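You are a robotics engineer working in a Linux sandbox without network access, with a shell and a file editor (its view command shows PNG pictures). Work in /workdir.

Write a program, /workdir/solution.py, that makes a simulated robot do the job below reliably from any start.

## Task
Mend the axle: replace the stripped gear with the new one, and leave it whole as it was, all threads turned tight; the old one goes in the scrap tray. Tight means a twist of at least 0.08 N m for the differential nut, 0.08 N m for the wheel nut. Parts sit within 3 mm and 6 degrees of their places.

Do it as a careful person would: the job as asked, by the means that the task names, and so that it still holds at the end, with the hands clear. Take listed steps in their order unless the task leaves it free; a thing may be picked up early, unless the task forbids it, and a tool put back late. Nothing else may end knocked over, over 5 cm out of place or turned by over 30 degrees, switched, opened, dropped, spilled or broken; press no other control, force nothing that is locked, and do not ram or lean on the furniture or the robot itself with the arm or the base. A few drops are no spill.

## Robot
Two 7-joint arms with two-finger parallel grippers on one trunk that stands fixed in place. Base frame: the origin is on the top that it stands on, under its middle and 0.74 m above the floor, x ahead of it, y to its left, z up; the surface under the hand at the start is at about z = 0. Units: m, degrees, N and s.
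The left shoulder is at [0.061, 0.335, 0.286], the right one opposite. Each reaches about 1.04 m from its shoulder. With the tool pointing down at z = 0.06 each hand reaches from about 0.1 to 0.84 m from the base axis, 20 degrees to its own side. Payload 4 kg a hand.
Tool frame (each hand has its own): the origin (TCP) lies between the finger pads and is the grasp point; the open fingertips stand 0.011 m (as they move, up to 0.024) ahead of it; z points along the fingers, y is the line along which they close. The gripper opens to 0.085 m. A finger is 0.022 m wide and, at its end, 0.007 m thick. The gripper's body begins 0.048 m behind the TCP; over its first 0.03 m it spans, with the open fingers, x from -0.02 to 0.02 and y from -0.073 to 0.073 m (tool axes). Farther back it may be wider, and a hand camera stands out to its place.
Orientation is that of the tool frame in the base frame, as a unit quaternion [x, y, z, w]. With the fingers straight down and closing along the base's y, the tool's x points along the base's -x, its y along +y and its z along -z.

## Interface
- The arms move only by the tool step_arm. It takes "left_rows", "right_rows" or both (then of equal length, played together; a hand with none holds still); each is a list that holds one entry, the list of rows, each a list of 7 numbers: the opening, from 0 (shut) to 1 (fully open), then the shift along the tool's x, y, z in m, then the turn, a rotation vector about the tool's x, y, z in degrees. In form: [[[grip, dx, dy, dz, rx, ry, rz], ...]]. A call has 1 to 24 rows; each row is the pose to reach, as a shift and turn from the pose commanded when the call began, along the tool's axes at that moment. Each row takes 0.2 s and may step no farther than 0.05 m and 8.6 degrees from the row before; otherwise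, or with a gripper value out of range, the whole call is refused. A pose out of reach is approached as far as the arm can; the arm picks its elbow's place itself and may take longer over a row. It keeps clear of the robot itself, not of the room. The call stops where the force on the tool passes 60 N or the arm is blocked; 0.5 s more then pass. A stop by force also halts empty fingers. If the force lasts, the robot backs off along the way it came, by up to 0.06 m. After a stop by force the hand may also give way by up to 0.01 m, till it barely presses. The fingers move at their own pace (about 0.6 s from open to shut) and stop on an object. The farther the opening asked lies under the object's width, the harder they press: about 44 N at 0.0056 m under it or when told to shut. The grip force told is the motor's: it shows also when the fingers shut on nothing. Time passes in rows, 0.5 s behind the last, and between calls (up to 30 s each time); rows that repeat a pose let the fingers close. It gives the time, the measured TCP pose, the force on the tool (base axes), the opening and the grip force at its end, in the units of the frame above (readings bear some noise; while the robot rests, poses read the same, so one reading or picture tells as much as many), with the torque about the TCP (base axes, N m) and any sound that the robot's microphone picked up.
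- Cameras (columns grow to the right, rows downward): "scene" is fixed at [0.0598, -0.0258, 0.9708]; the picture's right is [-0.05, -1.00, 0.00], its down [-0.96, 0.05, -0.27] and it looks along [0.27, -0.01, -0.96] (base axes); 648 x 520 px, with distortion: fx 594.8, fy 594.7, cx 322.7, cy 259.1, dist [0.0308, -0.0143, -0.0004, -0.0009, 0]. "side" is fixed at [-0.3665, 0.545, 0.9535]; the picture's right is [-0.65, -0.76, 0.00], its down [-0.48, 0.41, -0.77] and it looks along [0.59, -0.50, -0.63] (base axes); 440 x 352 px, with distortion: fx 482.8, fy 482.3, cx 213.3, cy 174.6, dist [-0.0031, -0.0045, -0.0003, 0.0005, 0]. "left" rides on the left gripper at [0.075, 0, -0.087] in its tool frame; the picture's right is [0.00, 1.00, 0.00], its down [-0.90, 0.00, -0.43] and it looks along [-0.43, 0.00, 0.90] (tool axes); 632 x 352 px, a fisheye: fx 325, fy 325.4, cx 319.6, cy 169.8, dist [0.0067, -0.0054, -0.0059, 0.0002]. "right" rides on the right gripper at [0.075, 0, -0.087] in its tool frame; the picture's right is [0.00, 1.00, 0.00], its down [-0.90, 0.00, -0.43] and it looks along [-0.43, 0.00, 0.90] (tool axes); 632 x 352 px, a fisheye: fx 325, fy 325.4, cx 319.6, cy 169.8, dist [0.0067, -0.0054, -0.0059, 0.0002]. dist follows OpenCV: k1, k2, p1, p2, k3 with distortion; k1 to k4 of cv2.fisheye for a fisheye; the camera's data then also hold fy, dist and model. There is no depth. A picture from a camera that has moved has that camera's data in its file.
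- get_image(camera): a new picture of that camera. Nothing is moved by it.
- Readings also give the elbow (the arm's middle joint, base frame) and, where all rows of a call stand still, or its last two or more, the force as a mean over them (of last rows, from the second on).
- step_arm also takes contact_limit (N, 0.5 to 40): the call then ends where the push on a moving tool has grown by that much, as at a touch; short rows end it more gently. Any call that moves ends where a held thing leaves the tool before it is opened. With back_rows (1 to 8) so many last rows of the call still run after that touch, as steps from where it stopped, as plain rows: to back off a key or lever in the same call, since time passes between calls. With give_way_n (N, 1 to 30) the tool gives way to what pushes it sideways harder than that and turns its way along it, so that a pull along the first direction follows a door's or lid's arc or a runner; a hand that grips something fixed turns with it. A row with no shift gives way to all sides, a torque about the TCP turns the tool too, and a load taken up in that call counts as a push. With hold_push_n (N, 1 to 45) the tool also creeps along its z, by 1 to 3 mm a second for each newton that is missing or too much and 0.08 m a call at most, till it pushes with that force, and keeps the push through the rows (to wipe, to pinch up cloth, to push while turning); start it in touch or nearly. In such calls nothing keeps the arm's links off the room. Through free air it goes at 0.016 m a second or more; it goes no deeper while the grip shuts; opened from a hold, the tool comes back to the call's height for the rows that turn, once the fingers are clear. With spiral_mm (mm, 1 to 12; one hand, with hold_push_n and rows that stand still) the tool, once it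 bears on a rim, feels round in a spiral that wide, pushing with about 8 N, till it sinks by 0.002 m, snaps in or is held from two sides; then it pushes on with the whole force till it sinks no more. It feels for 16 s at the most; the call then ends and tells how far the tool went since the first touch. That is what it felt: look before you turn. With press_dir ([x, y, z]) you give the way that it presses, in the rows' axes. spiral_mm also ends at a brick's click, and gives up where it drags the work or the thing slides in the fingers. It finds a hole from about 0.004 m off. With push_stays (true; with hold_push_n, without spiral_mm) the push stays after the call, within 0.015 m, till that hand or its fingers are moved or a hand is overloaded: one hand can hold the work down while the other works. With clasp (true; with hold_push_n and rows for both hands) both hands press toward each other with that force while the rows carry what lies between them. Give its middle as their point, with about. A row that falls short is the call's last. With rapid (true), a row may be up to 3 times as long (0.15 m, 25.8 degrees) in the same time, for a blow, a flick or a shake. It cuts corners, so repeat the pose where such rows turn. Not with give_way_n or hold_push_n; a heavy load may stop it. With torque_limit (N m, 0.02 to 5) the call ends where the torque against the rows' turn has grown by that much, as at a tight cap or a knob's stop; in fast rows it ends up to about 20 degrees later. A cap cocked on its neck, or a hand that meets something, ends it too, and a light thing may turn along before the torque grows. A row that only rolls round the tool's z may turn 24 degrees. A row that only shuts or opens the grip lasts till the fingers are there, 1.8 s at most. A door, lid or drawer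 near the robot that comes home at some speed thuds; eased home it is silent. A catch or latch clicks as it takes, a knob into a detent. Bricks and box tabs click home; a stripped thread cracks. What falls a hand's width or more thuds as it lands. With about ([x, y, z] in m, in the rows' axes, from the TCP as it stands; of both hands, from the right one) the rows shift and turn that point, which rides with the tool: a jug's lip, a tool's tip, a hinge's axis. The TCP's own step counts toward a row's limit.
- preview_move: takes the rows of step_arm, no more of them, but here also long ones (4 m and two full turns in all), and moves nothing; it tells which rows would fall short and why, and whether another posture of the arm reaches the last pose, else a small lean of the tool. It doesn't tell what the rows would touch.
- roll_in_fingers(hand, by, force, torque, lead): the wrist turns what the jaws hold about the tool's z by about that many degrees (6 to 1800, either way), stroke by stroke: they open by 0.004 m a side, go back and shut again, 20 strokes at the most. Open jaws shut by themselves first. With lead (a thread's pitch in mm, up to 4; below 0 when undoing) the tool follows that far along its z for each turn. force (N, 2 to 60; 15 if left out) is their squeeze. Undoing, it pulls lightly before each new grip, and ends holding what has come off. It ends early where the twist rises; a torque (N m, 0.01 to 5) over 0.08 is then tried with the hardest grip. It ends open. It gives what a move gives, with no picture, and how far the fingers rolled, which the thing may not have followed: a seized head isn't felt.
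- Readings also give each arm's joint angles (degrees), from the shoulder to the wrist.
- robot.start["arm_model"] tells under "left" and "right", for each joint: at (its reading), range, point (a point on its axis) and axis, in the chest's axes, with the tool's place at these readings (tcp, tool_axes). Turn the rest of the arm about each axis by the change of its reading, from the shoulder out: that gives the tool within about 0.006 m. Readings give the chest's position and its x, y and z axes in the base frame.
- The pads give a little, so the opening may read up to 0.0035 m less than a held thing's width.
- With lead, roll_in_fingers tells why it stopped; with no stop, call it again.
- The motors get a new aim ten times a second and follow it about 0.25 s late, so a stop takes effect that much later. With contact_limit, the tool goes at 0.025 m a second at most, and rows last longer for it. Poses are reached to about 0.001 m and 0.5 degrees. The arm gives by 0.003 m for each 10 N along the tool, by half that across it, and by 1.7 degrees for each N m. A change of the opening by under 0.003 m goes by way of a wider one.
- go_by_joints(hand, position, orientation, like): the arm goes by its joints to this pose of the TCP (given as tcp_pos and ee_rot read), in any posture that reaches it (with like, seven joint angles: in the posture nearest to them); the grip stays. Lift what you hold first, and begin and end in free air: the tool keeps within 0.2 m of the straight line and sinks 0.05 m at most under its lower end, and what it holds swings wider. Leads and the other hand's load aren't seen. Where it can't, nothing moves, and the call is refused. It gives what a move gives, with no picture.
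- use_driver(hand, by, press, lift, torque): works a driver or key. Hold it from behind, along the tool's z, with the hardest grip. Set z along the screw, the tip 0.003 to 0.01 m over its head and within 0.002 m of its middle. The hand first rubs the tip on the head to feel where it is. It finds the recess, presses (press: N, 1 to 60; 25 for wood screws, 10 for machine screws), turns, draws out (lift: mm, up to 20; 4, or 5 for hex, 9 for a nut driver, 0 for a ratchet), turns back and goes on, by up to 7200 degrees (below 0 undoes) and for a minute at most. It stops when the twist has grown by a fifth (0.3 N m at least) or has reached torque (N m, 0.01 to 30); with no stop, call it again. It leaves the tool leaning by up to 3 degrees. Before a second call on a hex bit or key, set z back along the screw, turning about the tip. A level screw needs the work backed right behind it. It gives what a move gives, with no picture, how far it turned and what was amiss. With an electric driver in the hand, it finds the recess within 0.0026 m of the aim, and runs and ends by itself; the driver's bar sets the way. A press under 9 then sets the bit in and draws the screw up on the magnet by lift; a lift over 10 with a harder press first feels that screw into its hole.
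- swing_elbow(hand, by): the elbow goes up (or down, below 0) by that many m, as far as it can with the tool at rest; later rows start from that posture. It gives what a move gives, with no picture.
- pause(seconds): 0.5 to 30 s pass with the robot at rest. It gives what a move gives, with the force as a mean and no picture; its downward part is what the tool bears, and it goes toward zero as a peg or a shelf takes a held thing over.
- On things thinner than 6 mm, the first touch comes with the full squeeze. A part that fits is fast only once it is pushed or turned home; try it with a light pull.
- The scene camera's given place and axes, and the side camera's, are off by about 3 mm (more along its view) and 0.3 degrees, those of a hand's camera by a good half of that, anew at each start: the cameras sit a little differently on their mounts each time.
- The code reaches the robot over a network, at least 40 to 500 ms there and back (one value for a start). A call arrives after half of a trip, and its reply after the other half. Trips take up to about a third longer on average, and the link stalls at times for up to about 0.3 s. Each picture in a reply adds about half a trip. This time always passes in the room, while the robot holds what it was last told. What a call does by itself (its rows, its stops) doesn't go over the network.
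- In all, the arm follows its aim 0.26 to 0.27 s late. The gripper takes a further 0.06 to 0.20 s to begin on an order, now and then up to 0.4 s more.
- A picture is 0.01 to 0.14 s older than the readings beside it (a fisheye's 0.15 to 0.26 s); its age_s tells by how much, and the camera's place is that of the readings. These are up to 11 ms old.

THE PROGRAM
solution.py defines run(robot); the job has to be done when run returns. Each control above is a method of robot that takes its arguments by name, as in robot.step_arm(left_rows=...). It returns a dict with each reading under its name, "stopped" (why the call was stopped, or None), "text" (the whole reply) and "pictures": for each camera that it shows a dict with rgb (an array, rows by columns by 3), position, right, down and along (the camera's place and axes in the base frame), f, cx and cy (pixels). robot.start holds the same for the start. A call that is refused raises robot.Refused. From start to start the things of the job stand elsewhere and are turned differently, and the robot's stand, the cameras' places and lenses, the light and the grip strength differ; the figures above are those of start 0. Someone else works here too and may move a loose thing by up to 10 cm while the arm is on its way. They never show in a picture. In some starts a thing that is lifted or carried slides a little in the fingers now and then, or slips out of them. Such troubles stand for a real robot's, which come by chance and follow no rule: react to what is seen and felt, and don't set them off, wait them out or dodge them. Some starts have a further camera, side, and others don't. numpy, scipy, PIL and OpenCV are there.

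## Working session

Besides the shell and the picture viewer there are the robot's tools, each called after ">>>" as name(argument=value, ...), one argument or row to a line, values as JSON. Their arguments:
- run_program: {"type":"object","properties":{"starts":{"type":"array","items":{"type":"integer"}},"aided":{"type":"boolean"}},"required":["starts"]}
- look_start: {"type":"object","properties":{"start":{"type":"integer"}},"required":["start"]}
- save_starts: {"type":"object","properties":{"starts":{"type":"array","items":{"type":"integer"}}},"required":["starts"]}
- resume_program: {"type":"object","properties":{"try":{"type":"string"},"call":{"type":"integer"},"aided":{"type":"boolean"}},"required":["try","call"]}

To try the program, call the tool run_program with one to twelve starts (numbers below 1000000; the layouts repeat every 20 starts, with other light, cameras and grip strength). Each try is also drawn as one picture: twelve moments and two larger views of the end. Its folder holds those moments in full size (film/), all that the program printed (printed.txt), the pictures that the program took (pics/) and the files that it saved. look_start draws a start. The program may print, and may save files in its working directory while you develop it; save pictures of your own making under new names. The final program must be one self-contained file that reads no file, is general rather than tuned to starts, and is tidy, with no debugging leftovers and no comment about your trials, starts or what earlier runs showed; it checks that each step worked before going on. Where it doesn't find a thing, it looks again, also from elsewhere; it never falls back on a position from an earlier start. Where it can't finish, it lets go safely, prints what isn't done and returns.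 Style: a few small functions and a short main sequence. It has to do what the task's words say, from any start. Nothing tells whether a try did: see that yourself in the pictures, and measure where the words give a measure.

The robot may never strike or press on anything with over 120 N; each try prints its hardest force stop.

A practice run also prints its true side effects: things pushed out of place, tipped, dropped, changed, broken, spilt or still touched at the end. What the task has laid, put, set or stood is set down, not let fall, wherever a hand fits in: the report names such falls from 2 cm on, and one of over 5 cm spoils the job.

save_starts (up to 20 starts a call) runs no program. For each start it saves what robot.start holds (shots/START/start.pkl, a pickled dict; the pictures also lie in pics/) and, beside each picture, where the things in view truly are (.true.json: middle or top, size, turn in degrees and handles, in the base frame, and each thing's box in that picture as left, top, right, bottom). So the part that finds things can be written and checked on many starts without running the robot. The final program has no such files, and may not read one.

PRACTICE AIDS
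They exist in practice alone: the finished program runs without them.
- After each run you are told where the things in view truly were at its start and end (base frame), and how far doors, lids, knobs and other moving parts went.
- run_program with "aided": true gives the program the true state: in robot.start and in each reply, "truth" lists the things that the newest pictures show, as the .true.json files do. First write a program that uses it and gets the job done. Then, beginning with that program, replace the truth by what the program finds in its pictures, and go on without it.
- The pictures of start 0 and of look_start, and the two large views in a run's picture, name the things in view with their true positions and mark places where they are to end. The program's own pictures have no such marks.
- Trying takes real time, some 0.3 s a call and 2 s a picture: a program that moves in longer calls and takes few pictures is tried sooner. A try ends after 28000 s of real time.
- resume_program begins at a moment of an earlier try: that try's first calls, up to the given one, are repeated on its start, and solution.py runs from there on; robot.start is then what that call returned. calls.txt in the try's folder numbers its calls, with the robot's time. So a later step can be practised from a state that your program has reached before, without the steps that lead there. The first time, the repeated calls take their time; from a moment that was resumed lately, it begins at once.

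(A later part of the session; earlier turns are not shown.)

>>> run_program(
  starts=[112,113,114,115,116,117,118,119,120,121,122,123],
  aided=true,
)

```text
start 112: the program ran to its end; ended at 850 s after 412 calls; force stops 0; side effects: none; picture: runs/031_start112/film.png
truly, at the start (base frame, m): new gear middle [0.248, 0.205, 0.019], turned -90.0 degrees; foam wheel middle [0.233, 0.04, 0.086], turned -90.0 degrees; wheel nut middle [0.233, 0.04, 0.115], turned -90.0 degrees; stripped gear middle [0.233, 0.04, 0.056], turned -90.0 degrees; scrap tray top [0.289, -0.168, 0.006], turned 55.0 degrees; leaflet middle [0.537, 0.038, 0.133], turned -91.0 degrees; scrap tray middle [0.289, -0.168, 0.013], turned -125.0 degrees; small bearing carrier middle [0.26, 0.43, 0.008], turned -90.0 degrees
truly, at the end (base frame, m): new gear middle [0.248, 0.205, 0.019], turned -90.0 degrees; differential hub middle [0.233, 0.04, 0.068], turned -90.0 degrees; thrust bearing middle [0.233, 0.04, 0.079], turned -90.0 degrees; differential spring middle [0.233, 0.04, 0.088], turned -90.0 degrees; foam wheel middle [0.322, -0.024, 0.024], turned -90.0 degrees; differential nut middle [0.233, 0.04, 0.098], turned -90.0 degrees; wheel nut middle [0.328, 0.041, 0.008], turned -166.0 degrees; stripped gear middle [0.233, 0.04, 0.056], turned -90.0 degrees; scrap tray top [0.289, -0.168, 0.006], turned 55.0 degrees; scrap tray middle [0.289, -0.168, 0.013], turned -125.0 degrees; leaflet middle [0.537, 0.038, 0.133], turned -91.0 degrees
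Stopped: too many tries with the differential nut. Not done: park differential nut, park spring, park thrust bearing, park hub, scrap stripped gear, put_on new gear, put_on hub, put_on thrust bearing, put_on spring, put_on differential nut, put_on wheel, put_on wheel nut

start 113: the program ran to its end; ended at 1148 s after 514 calls; force stops 0; side effects: none; picture: runs/031_start113/film.png
truly, at the start (base frame, m): new gear middle [0.297, 0.155, 0.019], turned -86.0 degrees; foam wheel middle [0.283, -0.01, 0.086], turned -90.0 degrees; wheel nut middle [0.283, -0.01, 0.115], turned -90.0 degrees; stripped gear middle [0.283, -0.01, 0.056], turned -90.0 degrees; scrap tray top [0.289, -0.14, 0.006], turned 97.0 degrees; leaflet middle [0.594, -0.034, 0.133], turned -91.0 degrees; scrap tray middle [0.289, -0.14, 0.013], turned -83.0 degrees; small bearing carrier middle [0.31, 0.38, 0.008], turned -90.0 degrees; drive cup middle [0.383, 0.42, 0.015], turned -90.0 degrees; small bearing carrier middle [0.31, 0.435, 0.008], turned -90.0 degrees; upper gear case middle [0.228, 0.409, 0.013], turned -90.0 degrees
truly, at the end (base frame, m): new gear middle [0.283, -0.01, 0.056], turned -87.0 degrees; foam wheel middle [0.283, -0.01, 0.086], turned -89.0 degrees; wheel nut middle [0.283, -0.01, 0.115], turned -116.0 degrees; stripped gear middle [0.288, -0.14, 0.01], turned -82.0 degrees; scrap tray top [0.289, -0.14, 0.006], turned 97.0 degrees; scrap tray middle [0.289, -0.14, 0.013], turned -83.0 degrees; leaflet middle [0.594, -0.034, 0.133], turned -91.0 degrees
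The axle is mended.

start 114: the program ran to its end; ended at 904 s after 411 calls; force stops 0; side effects: none; picture: runs/031_start114/film.png
truly, at the start (base frame, m): new gear middle [0.248, 0.155, 0.019], turned -90.0 degrees; foam wheel middle [0.233, -0.01, 0.086], turned -90.0 degrees; wheel nut middle [0.233, -0.01, 0.115], turned -90.0 degrees; stripped gear middle [0.233, -0.01, 0.056], turned -90.0 degrees; scrap tray top [0.264, -0.157, 0.006], turned 52.0 degrees; leaflet middle [0.54, -0.047, 0.133], turned -93.0 degrees; scrap tray middle [0.264, -0.157, 0.013], turned -128.0 degrees; drive cup middle [0.333, 0.42, 0.015], turned -90.0 degrees; small bearing carrier middle [0.26, 0.38, 0.008], turned -90.0 degrees
truly, at the end (base frame, m): new gear middle [0.233, -0.01, 0.056], turned -90.0 degrees; foam wheel middle [0.233, -0.01, 0.086], turned -89.0 degrees; wheel nut middle [0.233, -0.01, 0.115], turned -77.0 degrees; stripped gear middle [0.263, -0.157, 0.01], turned -127.0 degrees; scrap tray top [0.264, -0.157, 0.006], turned 52.0 degrees; scrap tray middle [0.264, -0.157, 0.013], turned -128.0 degrees; leaflet middle [0.54, -0.047, 0.133], turned -93.0 degrees
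The axle is mended.

start 115: the program ran to its end; ended at 883 s after 423 calls; force stops 0; side effects: none; picture: runs/031_start115/film.png
truly, at the start (base frame, m): new gear middle [0.198, 0.205, 0.019], turned -90.0 degrees; foam wheel middle [0.183, 0.04, 0.086], turned -90.0 degrees; wheel nut middle [0.183, 0.04, 0.115], turned -90.0 degrees; stripped gear middle [0.183, 0.04, 0.056], turned -90.0 degrees; scrap tray top [0.194, -0.109, 0.006], turned 106.0 degrees; leaflet middle [0.491, 0.003, 0.133], turned -88.0 degrees; drive cup middle [0.283, 0.47, 0.015], turned -90.0 degrees; small bearing carrier middle [0.21, 0.43, 0.008], turned -90.0 degrees; belt pulley middle [0.283, 0.535, 0.009], turned -90.0 degrees; small bearing carrier middle [0.21, 0.485, 0.008], turned -90.0 degrees; leaflet middle [0.489, 0.66, 0.133], turned -90.0 degrees; large bearing carrier middle [0.218, 0.54, 0.008], turned -90.0 degrees; upper gear case middle [0.128, 0.459, 0.013], turned -90.0 degrees; scrap tray middle [0.194, -0.109, 0.013], turned -74.0 degrees
truly, at the end (base frame, m): new gear middle [0.183, 0.04, 0.056], turned -91.0 degrees; foam wheel middle [0.183, 0.04, 0.086], turned -90.0 degrees; wheel nut middle [0.183, 0.04, 0.115], turned -69.0 degrees; stripped gear middle [0.195, -0.109, 0.01], turned -74.0 degrees; scrap tray top [0.194, -0.109, 0.006], turned 106.0 degrees; scrap tray middle [0.194, -0.109, 0.013], turned -74.0 degrees; leaflet middle [0.491, 0.003, 0.133], turned -88.0 degrees
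The axle is mended.

start 116: the program ran to its end; ended at 906 s after 424 calls; force stops 0; side effects: none; picture: runs/031_start116/film.png
truly, at the start (base frame, m): new gear middle [0.248, 0.205, 0.019], turned -90.0 degrees; foam wheel middle [0.233, 0.04, 0.086], turned -90.0 degrees; wheel nut middle [0.233, 0.04, 0.115], turned -90.0 degrees; stripped gear middle [0.233, 0.04, 0.056], turned -90.0 degrees; scrap tray top [0.273, -0.1, 0.006], turned 56.0 degrees; leaflet middle [0.541, 0.062, 0.133], turned -88.0 degrees; scrap tray middle [0.273, -0.1, 0.013], turned -124.0 degrees; drive cup middle [0.333, 0.47, 0.015], turned -90.0 degrees; small bearing carrier middle [0.26, 0.43, 0.008], turned -90.0 degrees; small bearing carrier middle [0.26, 0.485, 0.008], turned -90.0 degrees
truly, at the end (base frame, m): new gear middle [0.233, 0.04, 0.056], turned -90.0 degrees; foam wheel middle [0.233, 0.04, 0.086], turned -90.0 degrees; wheel nut middle [0.233, 0.04, 0.115], turned -72.0 degrees; stripped gear middle [0.273, -0.1, 0.01], turned -115.0 degrees; scrap tray top [0.273, -0.1, 0.006], turned 56.0 degrees; scrap tray middle [0.273, -0.1, 0.013], turned -124.0 degrees; leaflet middle [0.541, 0.062, 0.133], turned -88.0 degrees
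The axle is mended.

start 117: the program ran to its end; ended at 817 s after 418 calls; force stops 0; side effects: none; picture: runs/031_start117/film.png
truly, at the start (base frame, m): new gear middle [0.298, 0.155, 0.019], turned -90.0 degrees; foam wheel middle [0.283, -0.01, 0.086], turned -90.0 degrees; wheel nut middle [0.283, -0.01, 0.115], turned -90.0 degrees; stripped gear middle [0.283, -0.01, 0.056], turned -90.0 degrees; scrap tray top [0.412, -0.153, 0.006], turned 89.0 degrees; leaflet middle [0.597, 0.061, 0.133], turned -92.0 degrees; scrap tray middle [0.412, -0.153, 0.013], turned -91.0 degrees; small bearing carrier middle [0.31, 0.38, 0.008], turned -90.0 degrees; drive cup middle [0.383, 0.42, 0.015], turned -90.0 degrees; small bearing carrier middle [0.31, 0.435, 0.008], turned -90.0 degrees
truly, at the end (base frame, m): new gear middle [0.283, -0.01, 0.056], turned -90.0 degrees; foam wheel middle [0.283, -0.01, 0.086], turned -90.0 degrees; wheel nut middle [0.283, -0.01, 0.115], turned -72.0 degrees; stripped gear middle [0.41, -0.154, 0.01], turned -90.0 degrees; scrap tray top [0.412, -0.153, 0.006], turned 89.0 degrees; scrap tray middle [0.412, -0.153, 0.013], turned -91.0 degrees; leaflet middle [0.597, 0.061, 0.133], turned -92.0 degrees
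The axle is mended.

start 118: the program ran to its end; ended at 815 s after 399 calls; force stops 0; side effects: none; picture: runs/031_start118/film.png
truly, at the start (base frame, m): new gear middle [0.298, 0.155, 0.019], turned -90.0 degrees; foam wheel middle [0.283, -0.01, 0.086], turned -90.0 degrees; wheel nut middle [0.283, -0.01, 0.115], turned -90.0 degrees; stripped gear middle [0.283, -0.01, 0.056], turned -90.0 degrees; scrap tray top [0.391, -0.111, 0.006], turned 72.0 degrees; scrap tray middle [0.391, -0.111, 0.013], turned -108.0 degrees; leaflet middle [0.592, 0.002, 0.133], turned -89.0 degrees; small bearing carrier middle [0.31, 0.38, 0.008], turned -90.0 degrees; drive cup middle [0.383, 0.42, 0.015], turned -90.0 degrees
truly, at the end (base frame, m): new gear middle [0.283, -0.01, 0.056], turned -88.0 degrees; foam wheel middle [0.283, -0.01, 0.086], turned -90.0 degrees; wheel nut middle [0.283, -0.01, 0.115], turned -85.0 degrees; stripped gear middle [0.39, -0.11, 0.01], turned -107.0 degrees; scrap tray top [0.391, -0.111, 0.006], turned 72.0 degrees; scrap tray middle [0.391, -0.111, 0.013], turned -108.0 degrees; leaflet middle [0.592, 0.002, 0.133], turned -89.0 degrees
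The axle is mended.

start 119: the program ran to its end; ended at 940 s after 485 calls; force stops 0; side effects: none; picture: runs/031_start119/film.png
truly, at the start (base frame, m): new gear middle [0.148, 0.205, 0.019], turned -90.0 degrees; foam wheel middle [0.133, 0.04, 0.086], turned -90.0 degrees; wheel nut middle [0.133, 0.04, 0.115], turned -90.0 degrees; stripped gear middle [0.133, 0.04, 0.056], turned -90.0 degrees; scrap tray top [0.206, -0.125, 0.006], turned 54.0 degrees; leaflet middle [0.442, 0.018, 0.133], turned -90.0 degrees; scrap tray middle [0.206, -0.125, 0.013], turned -126.0 degrees; drive cup middle [0.233, 0.47, 0.015], turned -90.0 degrees; small bearing carrier middle [0.16, 0.43, 0.008], turned -90.0 degrees
truly, at the end (base frame, m): foam wheel middle [0.133, 0.04, 0.086], turned -90.0 degrees; wheel nut middle [0.133, 0.04, 0.115], turned -80.0 degrees; stripped gear middle [0.206, -0.125, 0.01], turned -126.0 degrees; scrap tray top [0.206, -0.125, 0.006], turned 54.0 degrees; scrap tray middle [0.206, -0.125, 0.013], turned -126.0 degrees; leaflet middle [0.442, 0.018, 0.133], turned -90.0 degrees
The axle is mended.

start 120: the program ran to its end; ended at 802 s after 389 calls; force stops 0; side effects: none; picture: runs/031_start120/film.png
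truly, at the start (base frame, m): new gear middle [0.298, 0.155, 0.019], turned -90.0 degrees; foam wheel middle [0.283, -0.01, 0.086], turned -90.0 degrees; wheel nut middle [0.283, -0.01, 0.115], turned -90.0 degrees; stripped gear middle [0.283, -0.01, 0.056], turned -90.0 degrees; scrap tray top [0.268, -0.174, 0.006], turned 103.0 degrees; leaflet middle [0.588, -0.041, 0.133], turned -89.0 degrees; scrap tray middle [0.268, -0.174, 0.013], turned -77.0 degrees
truly, at the end (base frame, m): new gear middle [0.283, -0.01, 0.056], turned -90.0 degrees; foam wheel middle [0.283, -0.01, 0.086], turned -96.0 degrees; wheel nut middle [0.283, -0.01, 0.115], turned -79.0 degrees; stripped gear middle [0.268, -0.175, 0.01], turned -77.0 degrees; scrap tray top [0.268, -0.174, 0.006], turned 103.0 degrees; scrap tray middle [0.268, -0.174, 0.013], turned -77.0 degrees; leaflet middle [0.588, -0.041, 0.133], turned -89.0 degrees
The axle is mended.

start 121: the program ran to its end; ended at 967 s after 400 calls; force stops 0; side effects: none; picture: runs/031_start121/film.png
truly, at the start (base frame, m): new gear middle [0.248, 0.155, 0.019], turned -90.0 degrees; foam wheel middle [0.233, -0.01, 0.086], turned -90.0 degrees; wheel nut middle [0.233, -0.01, 0.115], turned -90.0 degrees; stripped gear middle [0.233, -0.01, 0.056], turned -90.0 degrees; scrap tray top [0.34, -0.116, 0.006], turned 128.0 degrees; leaflet middle [0.539, 0.021, 0.133], turned -92.0 degrees; scrap tray middle [0.34, -0.116, 0.013], turned -52.0 degrees; drive cup middle [0.333, 0.42, 0.015], turned -90.0 degrees; small bearing carrier middle [0.26, 0.38, 0.008], turned -90.0 degrees
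truly, at the end (base frame, m): new gear middle [0.233, -0.01, 0.056], turned -91.0 degrees; foam wheel middle [0.233, -0.01, 0.086], turned -83.0 degrees; wheel nut middle [0.233, -0.01, 0.115], turned 20.0 degrees; stripped gear middle [0.339, -0.116, 0.01], turned -52.0 degrees; scrap tray top [0.34, -0.116, 0.006], turned 128.0 degrees; scrap tray middle [0.34, -0.116, 0.013], turned -52.0 degrees; leaflet middle [0.539, 0.021, 0.133], turned -92.0 degrees
The axle is mended.

start 122: the program ran to its end; ended at 862 s after 412 calls; force stops 0; side effects: none; picture: runs/031_start122/film.png
truly, at the start (base frame, m): new gear middle [0.298, 0.155, 0.019], turned -90.0 degrees; foam wheel middle [0.283, -0.01, 0.086], turned -90.0 degrees; wheel nut middle [0.283, -0.01, 0.115], turned -90.0 degrees; stripped gear middle [0.283, -0.01, 0.056], turned -90.0 degrees; scrap tray top [0.321, -0.194, 0.006], turned 61.0 degrees; leaflet middle [0.596, -0.005, 0.133], turned -89.0 degrees; scrap tray middle [0.321, -0.194, 0.013], turned -119.0 degrees
truly, at the end (base frame, m): new gear middle [0.283, -0.01, 0.056], turned -92.0 degrees; foam wheel middle [0.283, -0.01, 0.086], turned -90.0 degrees; wheel nut middle [0.283, -0.01, 0.115], turned -69.0 degrees; stripped gear middle [0.321, -0.194, 0.01], turned -118.0 degrees; scrap tray top [0.321, -0.194, 0.006], turned 61.0 degrees; scrap tray middle [0.321, -0.194, 0.013], turned -119.0 degrees; leaflet middle [0.596, -0.005, 0.133], turned -89.0 degrees
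The axle is mended.

start 123: the program ran to its end; ended at 762 s after 387 calls; force stops 0; side effects: none; picture: runs/031_start123/film.png
truly, at the start (base frame, m): new gear middle [0.148, 0.205, 0.019], turned -90.0 degrees; foam wheel middle [0.133, 0.04, 0.086], turned -90.0 degrees; wheel nut middle [0.133, 0.04, 0.115], turned -90.0 degrees; stripped gear middle [0.133, 0.04, 0.056], turned -90.0 degrees; scrap tray top [0.167, -0.138, 0.006], turned 59.0 degrees; leaflet middle [0.433, 0.013, 0.133], turned -91.0 degrees; drive cup middle [0.233, 0.47, 0.015], turned -90.0 degrees; leaflet middle [0.439, 0.66, 0.133], turned -90.0 degrees; scrap tray middle [0.167, -0.138, 0.013], turned -121.0 degrees; belt pulley middle [0.233, 0.535, 0.009], turned -90.0 degrees; small bearing carrier middle [0.16, 0.43, 0.008], turned -90.0 degrees; small bearing carrier middle [0.16, 0.485, 0.008], turned -90.0 degrees
truly, at the end (base frame, m): new gear middle [0.133, 0.04, 0.056], turned -90.0 degrees; foam wheel middle [0.133, 0.04, 0.086], turned -91.0 degrees; wheel nut middle [0.133, 0.04, 0.115], turned -64.0 degrees; stripped gear middle [0.166, -0.137, 0.01], turned -121.0 degrees; scrap tray top [0.167, -0.138, 0.006], turned 59.0 degrees; scrap tray middle [0.167, -0.138, 0.013], turned -121.0 degrees; leaflet middle [0.433, 0.013, 0.133], turned -91.0 degrees
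The axle is mended.
```

```bash
cd /workdir; cat dev/s.sh; grep -n '====\|!!' runs/031_start112/log.txt | head -80; ls runs/031_start112 | head -30
```

```text
#!/bin/bash
# s.sh rundir from to : compact log
awk -v a=$2 -v b=$3 '{ if ($1 ~ /^[0-9]+$/) n=$1; if (n>=a && n<=b) print }' /workdir/runs/$1/log.txt | sed -E 's/ J\[[^]]*\] ey[-0-9.]*//; s/\(left hand\)|\(right hand\)//; s/  +/ /g' | cut -c1-${4:-150}
50:==== park wheel nut
55:   !! confirm missed wheel nut
60:   !! confirm missed wheel nut
81:   !! lift_off missed wheel nut
111:==== park wheel
143:==== park differential nut
150:   !! confirm missed differential nut
164:   !! DROPPED in fetch differential nut
170:   !! confirm missed differential nut
184:   !! DROPPED in fetch differential nut
190:   !! confirm missed differential nut
205:   !! DROPPED in fetch differential nut
211:   !! confirm missed differential nut
229:   !! DROPPED in fetch differential nut
235:   !! confirm missed differential nut
240:   !! confirm missed differential nut
259:   !! DROPPED in fetch differential nut
265:   !! confirm missed differential nut
280:   !! DROPPED in fetch differential nut
286:   !! confirm missed differential nut
291:   !! confirm missed differential nut
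309:   !! DROPPED in fetch differential nut
315:   !! confirm missed differential nut
331:   !! DROPPED in fetch differential nut
337:   !! confirm missed differential nut
357:   !! DROPPED in fetch differential nut
363:   !! confirm missed differential nut
382:   !! DROPPED in fetch differential nut
388:   !! confirm missed differential nut
393:   !! confirm missed differential nut
408:   !! DROPPED in fetch differential nut
414:   !! confirm missed differential nut
429:   !! DROPPED in fetch differential nut
435:   !! confirm missed differential nut
452:   !! DROPPED in fetch differential nut
458:   !! confirm missed differential nut
474:   !! DROPPED in fetch differential nut
480:   !! confirm missed differential nut
498:   !! DROPPED in fetch differential nut
504:   !! confirm missed differential nut
523:   !! DROPPED in fetch differential nut
calls.txt
film
film.png
log.txt
p007.pkl
p010.pkl
p013.pkl
p020.pkl
p023.pkl
p026.pkl
p028.pkl
p031.pkl
p034.pkl
p037.pkl
p073.pkl
p078.pkl
p081.pkl
p095.pkl
p100.pkl
p104.pkl
p107.pkl
p120.pkl
p123.pkl
p136.pkl
p139.pkl
p153.pkl
p156.pkl
p173.pkl
p176.pkl
p179.pkl
```

```bash
cd /workdir; awk '/==== park differential nut/{f=1} f{print}' runs/031_start112/log.txt | cut -c1-260 | head -90
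```

```text
==== park differential nut
101 t252 fetch/look_at_shaft/travel/rise/go L [327.8 -23.6 168.4] yaw-180 tl[ 0.1 -0.2] F[-0.1, -0.7, 0.4] Mz0.02 g72.4/0 J[63, 26, 16, 99, -8, 54, -44] ey0.16  
102 t255 fetch/look_at_shaft/travel/go L [325.4 -24.5 168. ] yaw-36 tl[-0.2 -0.2] F[-0.5, 0.1, 0.1] Mz0.02 g72.4/0 J[10, 61, -89, 97, 61, 86, 108] ey0.27  
103 t256 fetch/look_at_shaft/travel/go L [233.8  41.1 167.1] yaw-36 tl[-0.  -0.1] F[0.1, -0.3, 0.3] Mz-0.02 g37.9/0 J[6, 55, -95, 116, 56, 79, 93] ey0.30  
104 t256 fetch/look_at_shaft/look PIC left differential nut
        T differential nut [0.233, 0.04, 0.098] yaw -90.0 tilt 0 [0.094, 0.103]
        fit differential nut [235.4  41.1  94.9] by [  0.    0.  -10.1] edge 0.16 colour 0.22
   !! confirm missed differential nut
105 t259 fetch/look_at_shaft/travel/go L [233.5  40.5 168.1] yaw130 tl[-0.2 -0.1] F[0.1, -0.7, -0.3] Mz0.03 g37.9/0 J[74, 15, 18, 118, -6, 47, -1] ey0.23  
106 t260 fetch/look_at_shaft/travel/go L [235.3  40.4 168.5] yaw130 tl[-0.2 -0.1] F[0.0, 1.0, -0.3] Mz0.01 g37.9/0 J[73, 15, 18, 118, -6, 47, -1] ey0.22  
107 t260 fetch/look_at_shaft/look PIC left differential nut
        fit differential nut [235.4  41.1  87.2] by [  0.    0.  -17.8] edge 0.21 colour 0.56
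108 t261 fetch/take_off/grip/reach/go L [235.4  41.8 129.6] yaw130 tl[-0.2  0.2] F[0.0, -0.3, 0.6] Mz0.0 g37.9/0 J[72, 19, 17, 121, -8, 40, 1] ey0.19  
109 t262 fetch/take_off/grip/go L [236.   41.4 120.4] yaw130 tl[-0.2  0.2] F[0.5, -0.6, 0.0] Mz0.02 g37.9/0 J[71, 20, 16, 122, -9, 38, 1] ey0.19  
110 t263 fetch/take_off/grip/reach/go L [235.8  41.3 120.6] yaw130 tl[-0.2  0.2] F[0.2, 0.2, -0.2] Mz0.0 g37.9/0 J[71, 20, 16, 122, -9, 38, 1] ey0.18  
111 t265 fetch/take_off/grip/set_gap L [233.4  39.8 120.5] yaw130 tl[-0.  -0.1] F[-3.7, -3.2, 2.6] Mz-0.09 g19.6/30 J[71, 20, 16, 122, -9, 37, 1] ey0.19  
112 t269 fetch/take_off/unscrew/turn L [232.5  40.1 121.5] yaw-6 tl[-0.4 -0.2] F[-4.5, -1.5, 1.6] Mz0.0 g19.6/31 J[111, 44, 82, 123, -51, 62, -175] ey0.05  ["left hand out of reach, approached as far as the arm can: row 11 (row 11: the arm would meet the robot
113 t274 fetch/take_off/unscrew/lift_off/rise/go L [236.1  39.6 122.8] yaw-5 tl[0. 0.] F[0.4, -2.0, 3.1] Mz0.06 g19.6/31 J[8, 54, -86, 120, 60, 70, 62] ey0.29  
114 t276 fetch/take_off/unscrew/lift_off/rise/go L [236.   39.6 122.8] yaw-5 tl[ 0.1 -0.1] F[2.6, -5.6, -6.1] Mz0.02 g19.6/31 J[8, 54, -86, 120, 60, 70, 62] ey0.29  
115 t277 fetch/take_off/unscrew/lift_off/go L [235.7  39.8 123.3] yaw-5 tl[ 0.1 -0.1] F[0.3, -2.4, 3.2] Mz-0.01 g19.6/31 J[8, 54, -86, 120, 60, 70, 62] ey0.29 row 2 (left hand): TOUCH 
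116 t284 fetch/take_off/unscrew/lift_off/feel_round L [234.   40.  127.3] yaw-6 tl[-0.1  0.3] F[-0.2, 0.8, 0.4] Mz-0.04 g4.9/39 J[8, 54, -86, 119, 58, 70, 64] ey0.29 row 2 (left hand): the held thing left the tool ['the left tool went since the first touch: [-
   !! DROPPED in fetch differential nut
117 t286  L [234.   40.  127.2] yaw-6 tl[-0.1  0.3] F[0.8, 0.2, -0.2] Mz0.0 g37.1/0 J[8, 54, -86, 119, 58, 70, 64] ey0.29  
118 t287 fetch/look_at_shaft/travel/rise/go L [233.5  40.6 167.8] yaw-6 tl[-0.1  0.3] F[0.1, -0.5, 1.1] Mz-0.02 g37.1/0 J[6, 50, -91, 116, 53, 74, 68] ey0.31  
119 t289 fetch/look_at_shaft/travel/go L [235.3  40.3 167.7] yaw-35 tl[-0.2  0.1] F[0.0, -0.3, -0.4] Mz-0.01 g37.1/0 J[7, 56, -96, 116, 57, 80, 92] ey0.30  
120 t289 fetch/look_at_shaft/look PIC left differential nut
        fit differential nut [235.4  41.1  96.1] by [ 0.   0.  -8.9] edge 0.15 colour 0.20
   !! confirm missed differential nut
121 t292 fetch/look_at_shaft/travel/go L [235.8  40.7 167.8] yaw130 tl[ 0.2 -0.2] F[-0.1, 0.1, -0.4] Mz0.02 g37.1/0 J[72, 14, 16, 118, -5, 46, -2] ey0.23  
122 t292 fetch/look_at_shaft/travel/go L [235.8  40.7 167.8] yaw130 tl[ 0.2 -0.2] F[-0.3, 0.6, 0.5] Mz0.02 g37.1/0 J[72, 14, 16, 118, -5, 46, -2] ey0.23  
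123 t292 fetch/look_at_shaft/look PIC left differential nut
        fit differential nut [235.4  41.1  88.2] by [  0.    0.  -16.8] edge 0.22 colour 0.52
124 t294 fetch/take_off/grip/reach/go L [235.7  40.7 130.1] yaw130 tl[0.  0.1] F[-0.1, 0.4, 0.3] Mz-0.02 g37.1/0 J[70, 19, 15, 121, -7, 39, 0] ey0.20  
125 t295 fetch/take_off/grip/go L [235.7  41.6 120.6] yaw130 tl[0.  0.1] F[-0.5, 2.1, -0.3] Mz0.0 g37.1/0 J[70, 20, 14, 122, -8, 37, 0] ey0.19  
126 t296 fetch/take_off/grip/reach/go L [235.5  41.7 120.8] yaw130 tl[0.  0.1] F[-0.5, 0.4, -0.1] Mz-0.02 g37.1/0 J[70, 20, 14, 122, -8, 37, 0] ey0.19  
127 t297 fetch/take_off/grip/set_gap L [233.   39.9 121.1] yaw130 tl[ 0.  -0.3] F[-4.3, -1.4, 2.7] Mz0.02 g19.4/31 J[70, 20, 14, 122, -8, 37, 0] ey0.19  
128 t301 fetch/take_off/unscrew/turn L [232.9  40.  122.1] yaw-5 tl[-0.2 -0.1] F[-4.2, -1.8, 3.4] Mz0.0 g19.4/32 J[112, 44, 83, 123, -51, 62, -175] ey0.05  ["left hand out of reach, approached as far as the arm can: row 11 (row 11: the arm would meet the robot
129 t307 fetch/take_off/unscrew/lift_off/rise/go L [235.8  39.9 123.7] yaw-5 tl[ 0.3 -0.5] F[0.4, -2.1, 3.7] Mz0.09 g19.4/30 J[8, 57, -89, 120, 62, 73, 60] ey0.29  
130 t308 fetch/take_off/unscrew/lift_off/rise/go L [235.8  39.9 123.8] yaw-5 tl[ 0.2 -0.4] F[1.8, -3.3, -7.0] Mz0.0 g19.4/31 J[8, 57, -89, 120, 62, 73, 60] ey0.29  
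131 t309 fetch/take_off/unscrew/lift_off/go L [235.8  39.9 123.9] yaw-5 tl[ 0.3 -0.6] F[2.7, -1.2, -0.9] Mz-0.02 g19.4/30 J[8, 57, -89, 120, 62, 73, 60] ey0.29 row 2 (left hand): TOUCH 
132 t313 fetch/take_off/unscrew/lift_off/feel_round L [235.9  39.9 127.7] yaw-6 tl[ 0.2 -0.5] F[-1.4, -3.5, 0.3] Mz-0.01 g4.7/39 J[8, 57, -89, 120, 61, 73, 61] ey0.29 row 2 (left hand): the held thing left the tool ['the left tool went since the first touch: [
   !! DROPPED in fetch differential nut
133 t315  L [236.1  41.7 126.5] yaw-6 tl[ 0.1 -0.2] F[-0.7, 0.2, -0.3] Mz0.01 g37.6/0 J[8, 57, -89, 120, 61, 73, 61] ey0.29  
134 t316 fetch/look_at_shaft/travel/rise/go L [236.3  41.9 168.3] yaw-6 tl[ 0.2 -0.2] F[1.3, -0.5, 0.3] Mz0.0 g37.5/0 J[6, 53, -94, 116, 55, 77, 65] ey0.31  
135 t318 fetch/look_at_shaft/travel/go L [235.8  41.2 167.6] yaw-36 tl[-0.2  0.1] F[-0.7, -0.1, 0.3] Mz0.01 g37.5/0 J[7, 59, -99, 116, 58, 83, 91] ey0.30  
136 t318 fetch/look_at_shaft/look PIC left differential nut
        fit differential nut [235.4  41.1  96.9] by [ 0.   0.  -8.1] edge 0.16 colour 0.22
   !! confirm missed differential nut
137 t320 fetch/look_at_shaft/travel/go L [235.1  41.8 167.4] yaw130 tl[-0.2  0.1] F[0.4, -0.1, -0.8] Mz0.0 g37.5/0 J[69, 15, 13, 118, -4, 47, -3] ey0.23  
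138 t321 fetch/look_at_shaft/travel/go L [235.4  42.  167.2] yaw130 tl[-0.2  0.2] F[-1.2, -0.1, 0.1] Mz0.02 g37.5/0 J[68, 15, 12, 118, -4, 47, -3] ey0.23  
139 t321 fetch/look_at_shaft/look PIC left differential nut
        fit differential nut [235.4  41.1  87.9] by [  0.    0.  -17.1] edge 0.20 colour 0.52
140 t323 fetch/take_off/grip/reach/go L [235.5  42.  130.6] yaw130 tl[-0.2  0.2] F[0.4, -0.4, 0.1] Mz0.02 g37.5/0 J[67, 19, 11, 121, -6, 39, -1] ey0.20  
141 t323 fetch/take_off/grip/reach/go L [235.7  41.7 129.7] yaw130 tl[-0.2  0.2] F[0.0, 0.6, 0.3] Mz0.0 g37.5/0 J[67, 19, 11, 121, -6, 39, -1] ey0.20  
142 t324 fetch/take_off/grip/go L [235.5  40.7 120.1] yaw130 tl[-0.2  0.2] F[1.0, -0.1, -0.3] Mz-0.03 g37.5/0 J[67, 20, 11, 122, -6, 37, -1] ey0.19  
143 t325 fetch/take_off/grip/reach/go L [235.6  40.7 120.4] yaw130 tl[-0.2  0.2] F[0.5, 0.0, 0.0] Mz0.01 g37.5/0 J[67, 20, 11, 122, -6, 37, -1] ey0.19  
144 t326 fetch/take_off/grip/set_gap L [233.2  39.6 120.6] yaw130 tl[-0.2 -0.2] F[-3.3, -2.0, 0.4] Mz-0.01 g19.5/31 J[67, 20, 11, 122, -6, 37, -1] ey0.20  
145 t331 fetch/take_off/unscrew/turn L [232.8  40.1 121.5] yaw-5 tl[-0.5 -0.2] F[-5.2, -2.5, 2.7] Mz-0.01 g19.5/31 J[111, 44, 83, 123, -52, 62, -175] ey0.05  ["left hand out of reach, approached as far as the arm can: row 11 (row 11: the arm would meet the rob
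146 t336 fetch/take_off/unscrew/lift_off/rise/go L [236.2  39.7 122.8] yaw-5 tl[ 0.2 -0.2] F[-0.1, -2.0, 2.7] Mz0.02 g19.5/31 J[9, 50, -81, 120, 57, 64, 66] ey0.29  
147 t337 fetch/take_off/unscrew/lift_off/rise/go L [236.2  39.8 122.9] yaw-5 tl[ 0.2 -0.4] F[-0.5, -5.6, -5.5] Mz0.04 g19.5/31 J[9, 49, -81, 120, 57, 64, 66] ey0.29  
148 t338 fetch/take_off/unscrew/lift_off/go L [235.8  39.7 124.5] yaw-5 tl[ 0.2 -0. ] F[-0.6, -1.5, 2.7] Mz0.0 g19.5/30 J[9, 49, -81, 120, 56, 64, 66] ey0.29 row 2 (left hand): TOUCH 
149 t349 fetch/take_off/unscrew/lift_off/feel_round L [236.2  39.6 126.8] yaw-6 tl[-0.4  0.3] F[-1.1, 2.8, -1.7] Mz0.01 g4.6/39 J[8, 49, -81, 119, 55, 65, 69] ey0.29 row 2 (left hand): it sank and bears again, or is held from two sides ['the left tool went sin
   !! DROPPED in fetch differential nut
150 t351  L [236.2  39.6 126.8] yaw-6 tl[-0.4  0.3] F[0.2, 0.0, 0.3] Mz-0.01 g37.7/0 J[8, 49, -81, 119, 55, 65, 69] ey0.29  
151 t352 fetch/look_at_shaft/travel/rise/go L [235.8  39.1 169.1] yaw-6 tl[-0.4  0.3] F[-0.1, 1.2, 0.4] Mz-0.03 g37.7/0 J[6, 46, -86, 115, 49, 69, 73] ey0.31  
152 t354 fetch/look_at_shaft/travel/go L [234.3  41.4 167.6] yaw-35 tl[-0.1 -0.2] F[-0.4, 0.2, -0.5] Mz0.0 g37.1/0 J[6, 52, -92, 116, 54, 75, 96] ey0.31  
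153 t354 fetch/look_at_shaft/look PIC left differential nut
        fit differential nut [235.4  41.1  95.2] by [ 0.   0.  -9.8] edge 0.16 colour 0.22
   !! confirm missed differential nut
154 t357 fetch/look_at_shaft/travel/go L [235.5  41.3 168. ] yaw130 tl[ 0.  -0.3] F[0.0, -0.4, 0.2] Mz-0.01 g37.1/0 J[77, 15, 22, 119, -8, 47, 0] ey0.22  
155 t358 fetch/look_at_shaft/travel/go L [235.5  41.3 167.7] yaw130 tl[ 0.1 -0. ] F[0.6, 0.5, -0.8] Mz0.0 g37.1/0 J[76, 15, 22, 118, -7, 47, 0] ey0.22  
156 t358 fetch/look_at_shaft/look PIC left differential nut
        fit differential nut [235.4  41.1  87.1] by [  0.    0.  -17.9] edge 0.20 colour 0.50
157 t359 fetch/take_off/grip/reach/go L [234.5  40.8 129.2] yaw130 tl[ 0.1 -0. ] F[-0.4, 0.2, 0.6] Mz0.03 g37.1/0 J[75, 19, 20, 122, -10, 39, 3] ey0.19  
158 t360 fetch/take_off/grip/reach/go L [235.6  41.  129.2] yaw130 tl[ 0.1 -0. ] F[0.3, -1.2, 0.1] Mz0.02 g37.1/0 J[74, 19, 20, 122, -10, 39, 3] ey0.19  
159 t361 fetch/take_off/grip/go L [234.8  41.5 120.4] yaw130 tl[ 0.1 -0. ] F[0.5, -0.2, -0.1] Mz-0.01 g37.1/0 J[74, 20, 20, 123, -11, 37, 3] ey0.19  
160 t362 fetch/take_off/grip/reach/go L [235.   40.9 121.3] yaw130 tl[ 0.1 -0. ] F[0.3, 0.2, -0.1] Mz0.0 g37.1/0 J[74, 20, 20, 122, -11, 38, 3] ey0.18  
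161 t362 fetch/take_off/grip/reach/go L [235.9  42.3 120. ] yaw130 tl[ 0.1 -0. ] F[0.6, 0.1, -0.5] Mz0.0 g37.1/0 J[74, 20, 20, 123, -11, 37, 4] ey0.19  
162 t363 fetch/take_off/grip/reach/go L [236.2  40.8 120.2] yaw130 tl[ 0.1 -0. ] F[0.2, -0.2, 0.8] Mz0.02 g37.1/0 J[74, 20, 20, 122, -11, 37, 4] ey0.19  
163 t364 fetch/take_off/grip/reach/go L [236.1  41.  120.9] yaw130 tl[ 0.1 -0. ] F[0.2, -0.6, 0.3] Mz0.0 g37.5/0 J[74, 20, 20, 122, -11, 38, 3] ey0.19  
164 t366 fetch/take_off/grip/set_gap L [234.   39.2 121.4] yaw130 tl[ 0.1 -0.2] F[-4.3, -4.6, -0.2] Mz-0.01 g19.5/30 J[74, 20, 20, 122, -11, 38, 3] ey0.19  
165 t370 fetch/take_off/unscrew/turn L [231.9  40.2 122.1] yaw-5 tl[-0.5 -0.1] F[-7.4, -0.7, 3.9] Mz0.01 g19.5/30 J[111, 44, 83, 123, -51, 62, -175] ey0.05  ["left hand out of reach, approached as far as the arm can: row 11 (row 11: the arm would meet the robo
166 t376 fetch/take_off/unscrew/lift_off/rise/go L [236.6  39.8 122.9] yaw-5 tl[-0.  -0.1] F[0.7, -1.8, 2.2] Mz0.13 g19.5/31 J[8, 55, -86, 120, 60, 70, 62] ey0.29  
167 t377 fetch/take_off/unscrew/lift_off/rise/go L [236.6  39.7 123. ] yaw-5 tl[-0.1 -0.1] F[1.3, -4.6, -8.1] Mz0.06 g19.5/30 J[8, 55, -86, 120, 60, 70, 62] ey0.29  
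168 t378 fetch/take_off/unscrew/lift_off/go L [236.5  39.7 123.4] yaw-5 tl[-0.1  0. ] F[-0.2, 0.0, 1.7] Mz-0.04 g19.5/31 J[8, 55, -86, 120, 60, 70, 62] ey0.29 row 2 (left hand): TOUCH 
169 t385 fetch/take_off/unscrew/lift_off/feel_round L [236.8  39.6 127.5] yaw-5 tl[ 0.9 -0.6] F[0.7, -2.0, 0.4] Mz0.01 g10.5/0 J[8, 53, -86, 120, 60, 69, 62] ey0.29 row 2 (left hand): it sank and bears again, or is held from two sides ['the left tool went sinc
   !! DROPPED in fetch differential nut
170 t388  L [236.7  39.9 127. ] yaw-5 tl[ 1.  -0.5] F[-0.3, 0.5, 0.4] Mz0.02 g38.1/0 J[8, 53, -86, 120, 60, 69, 62] ey0.29  
171 t389 fetch/look_at_shaft/travel/rise/go L [235.7  39.6 163.8] yaw-5 tl[ 0.4 -0.6] F[-0.3, 0.7, 0.7] Mz0.0 g37.1/0 J[6, 50, -90, 117, 54, 73, 66] ey0.31  
172 t391 fetch/look_at_shaft/travel/go L [235.1  41.6 167.3] yaw-35 tl[-0.1  0. ] F[-0.3, 0.6, -0.3] Mz-0.02 g37.1/0 J[6, 56, -96, 116, 57, 80, 92] ey0.30  
```

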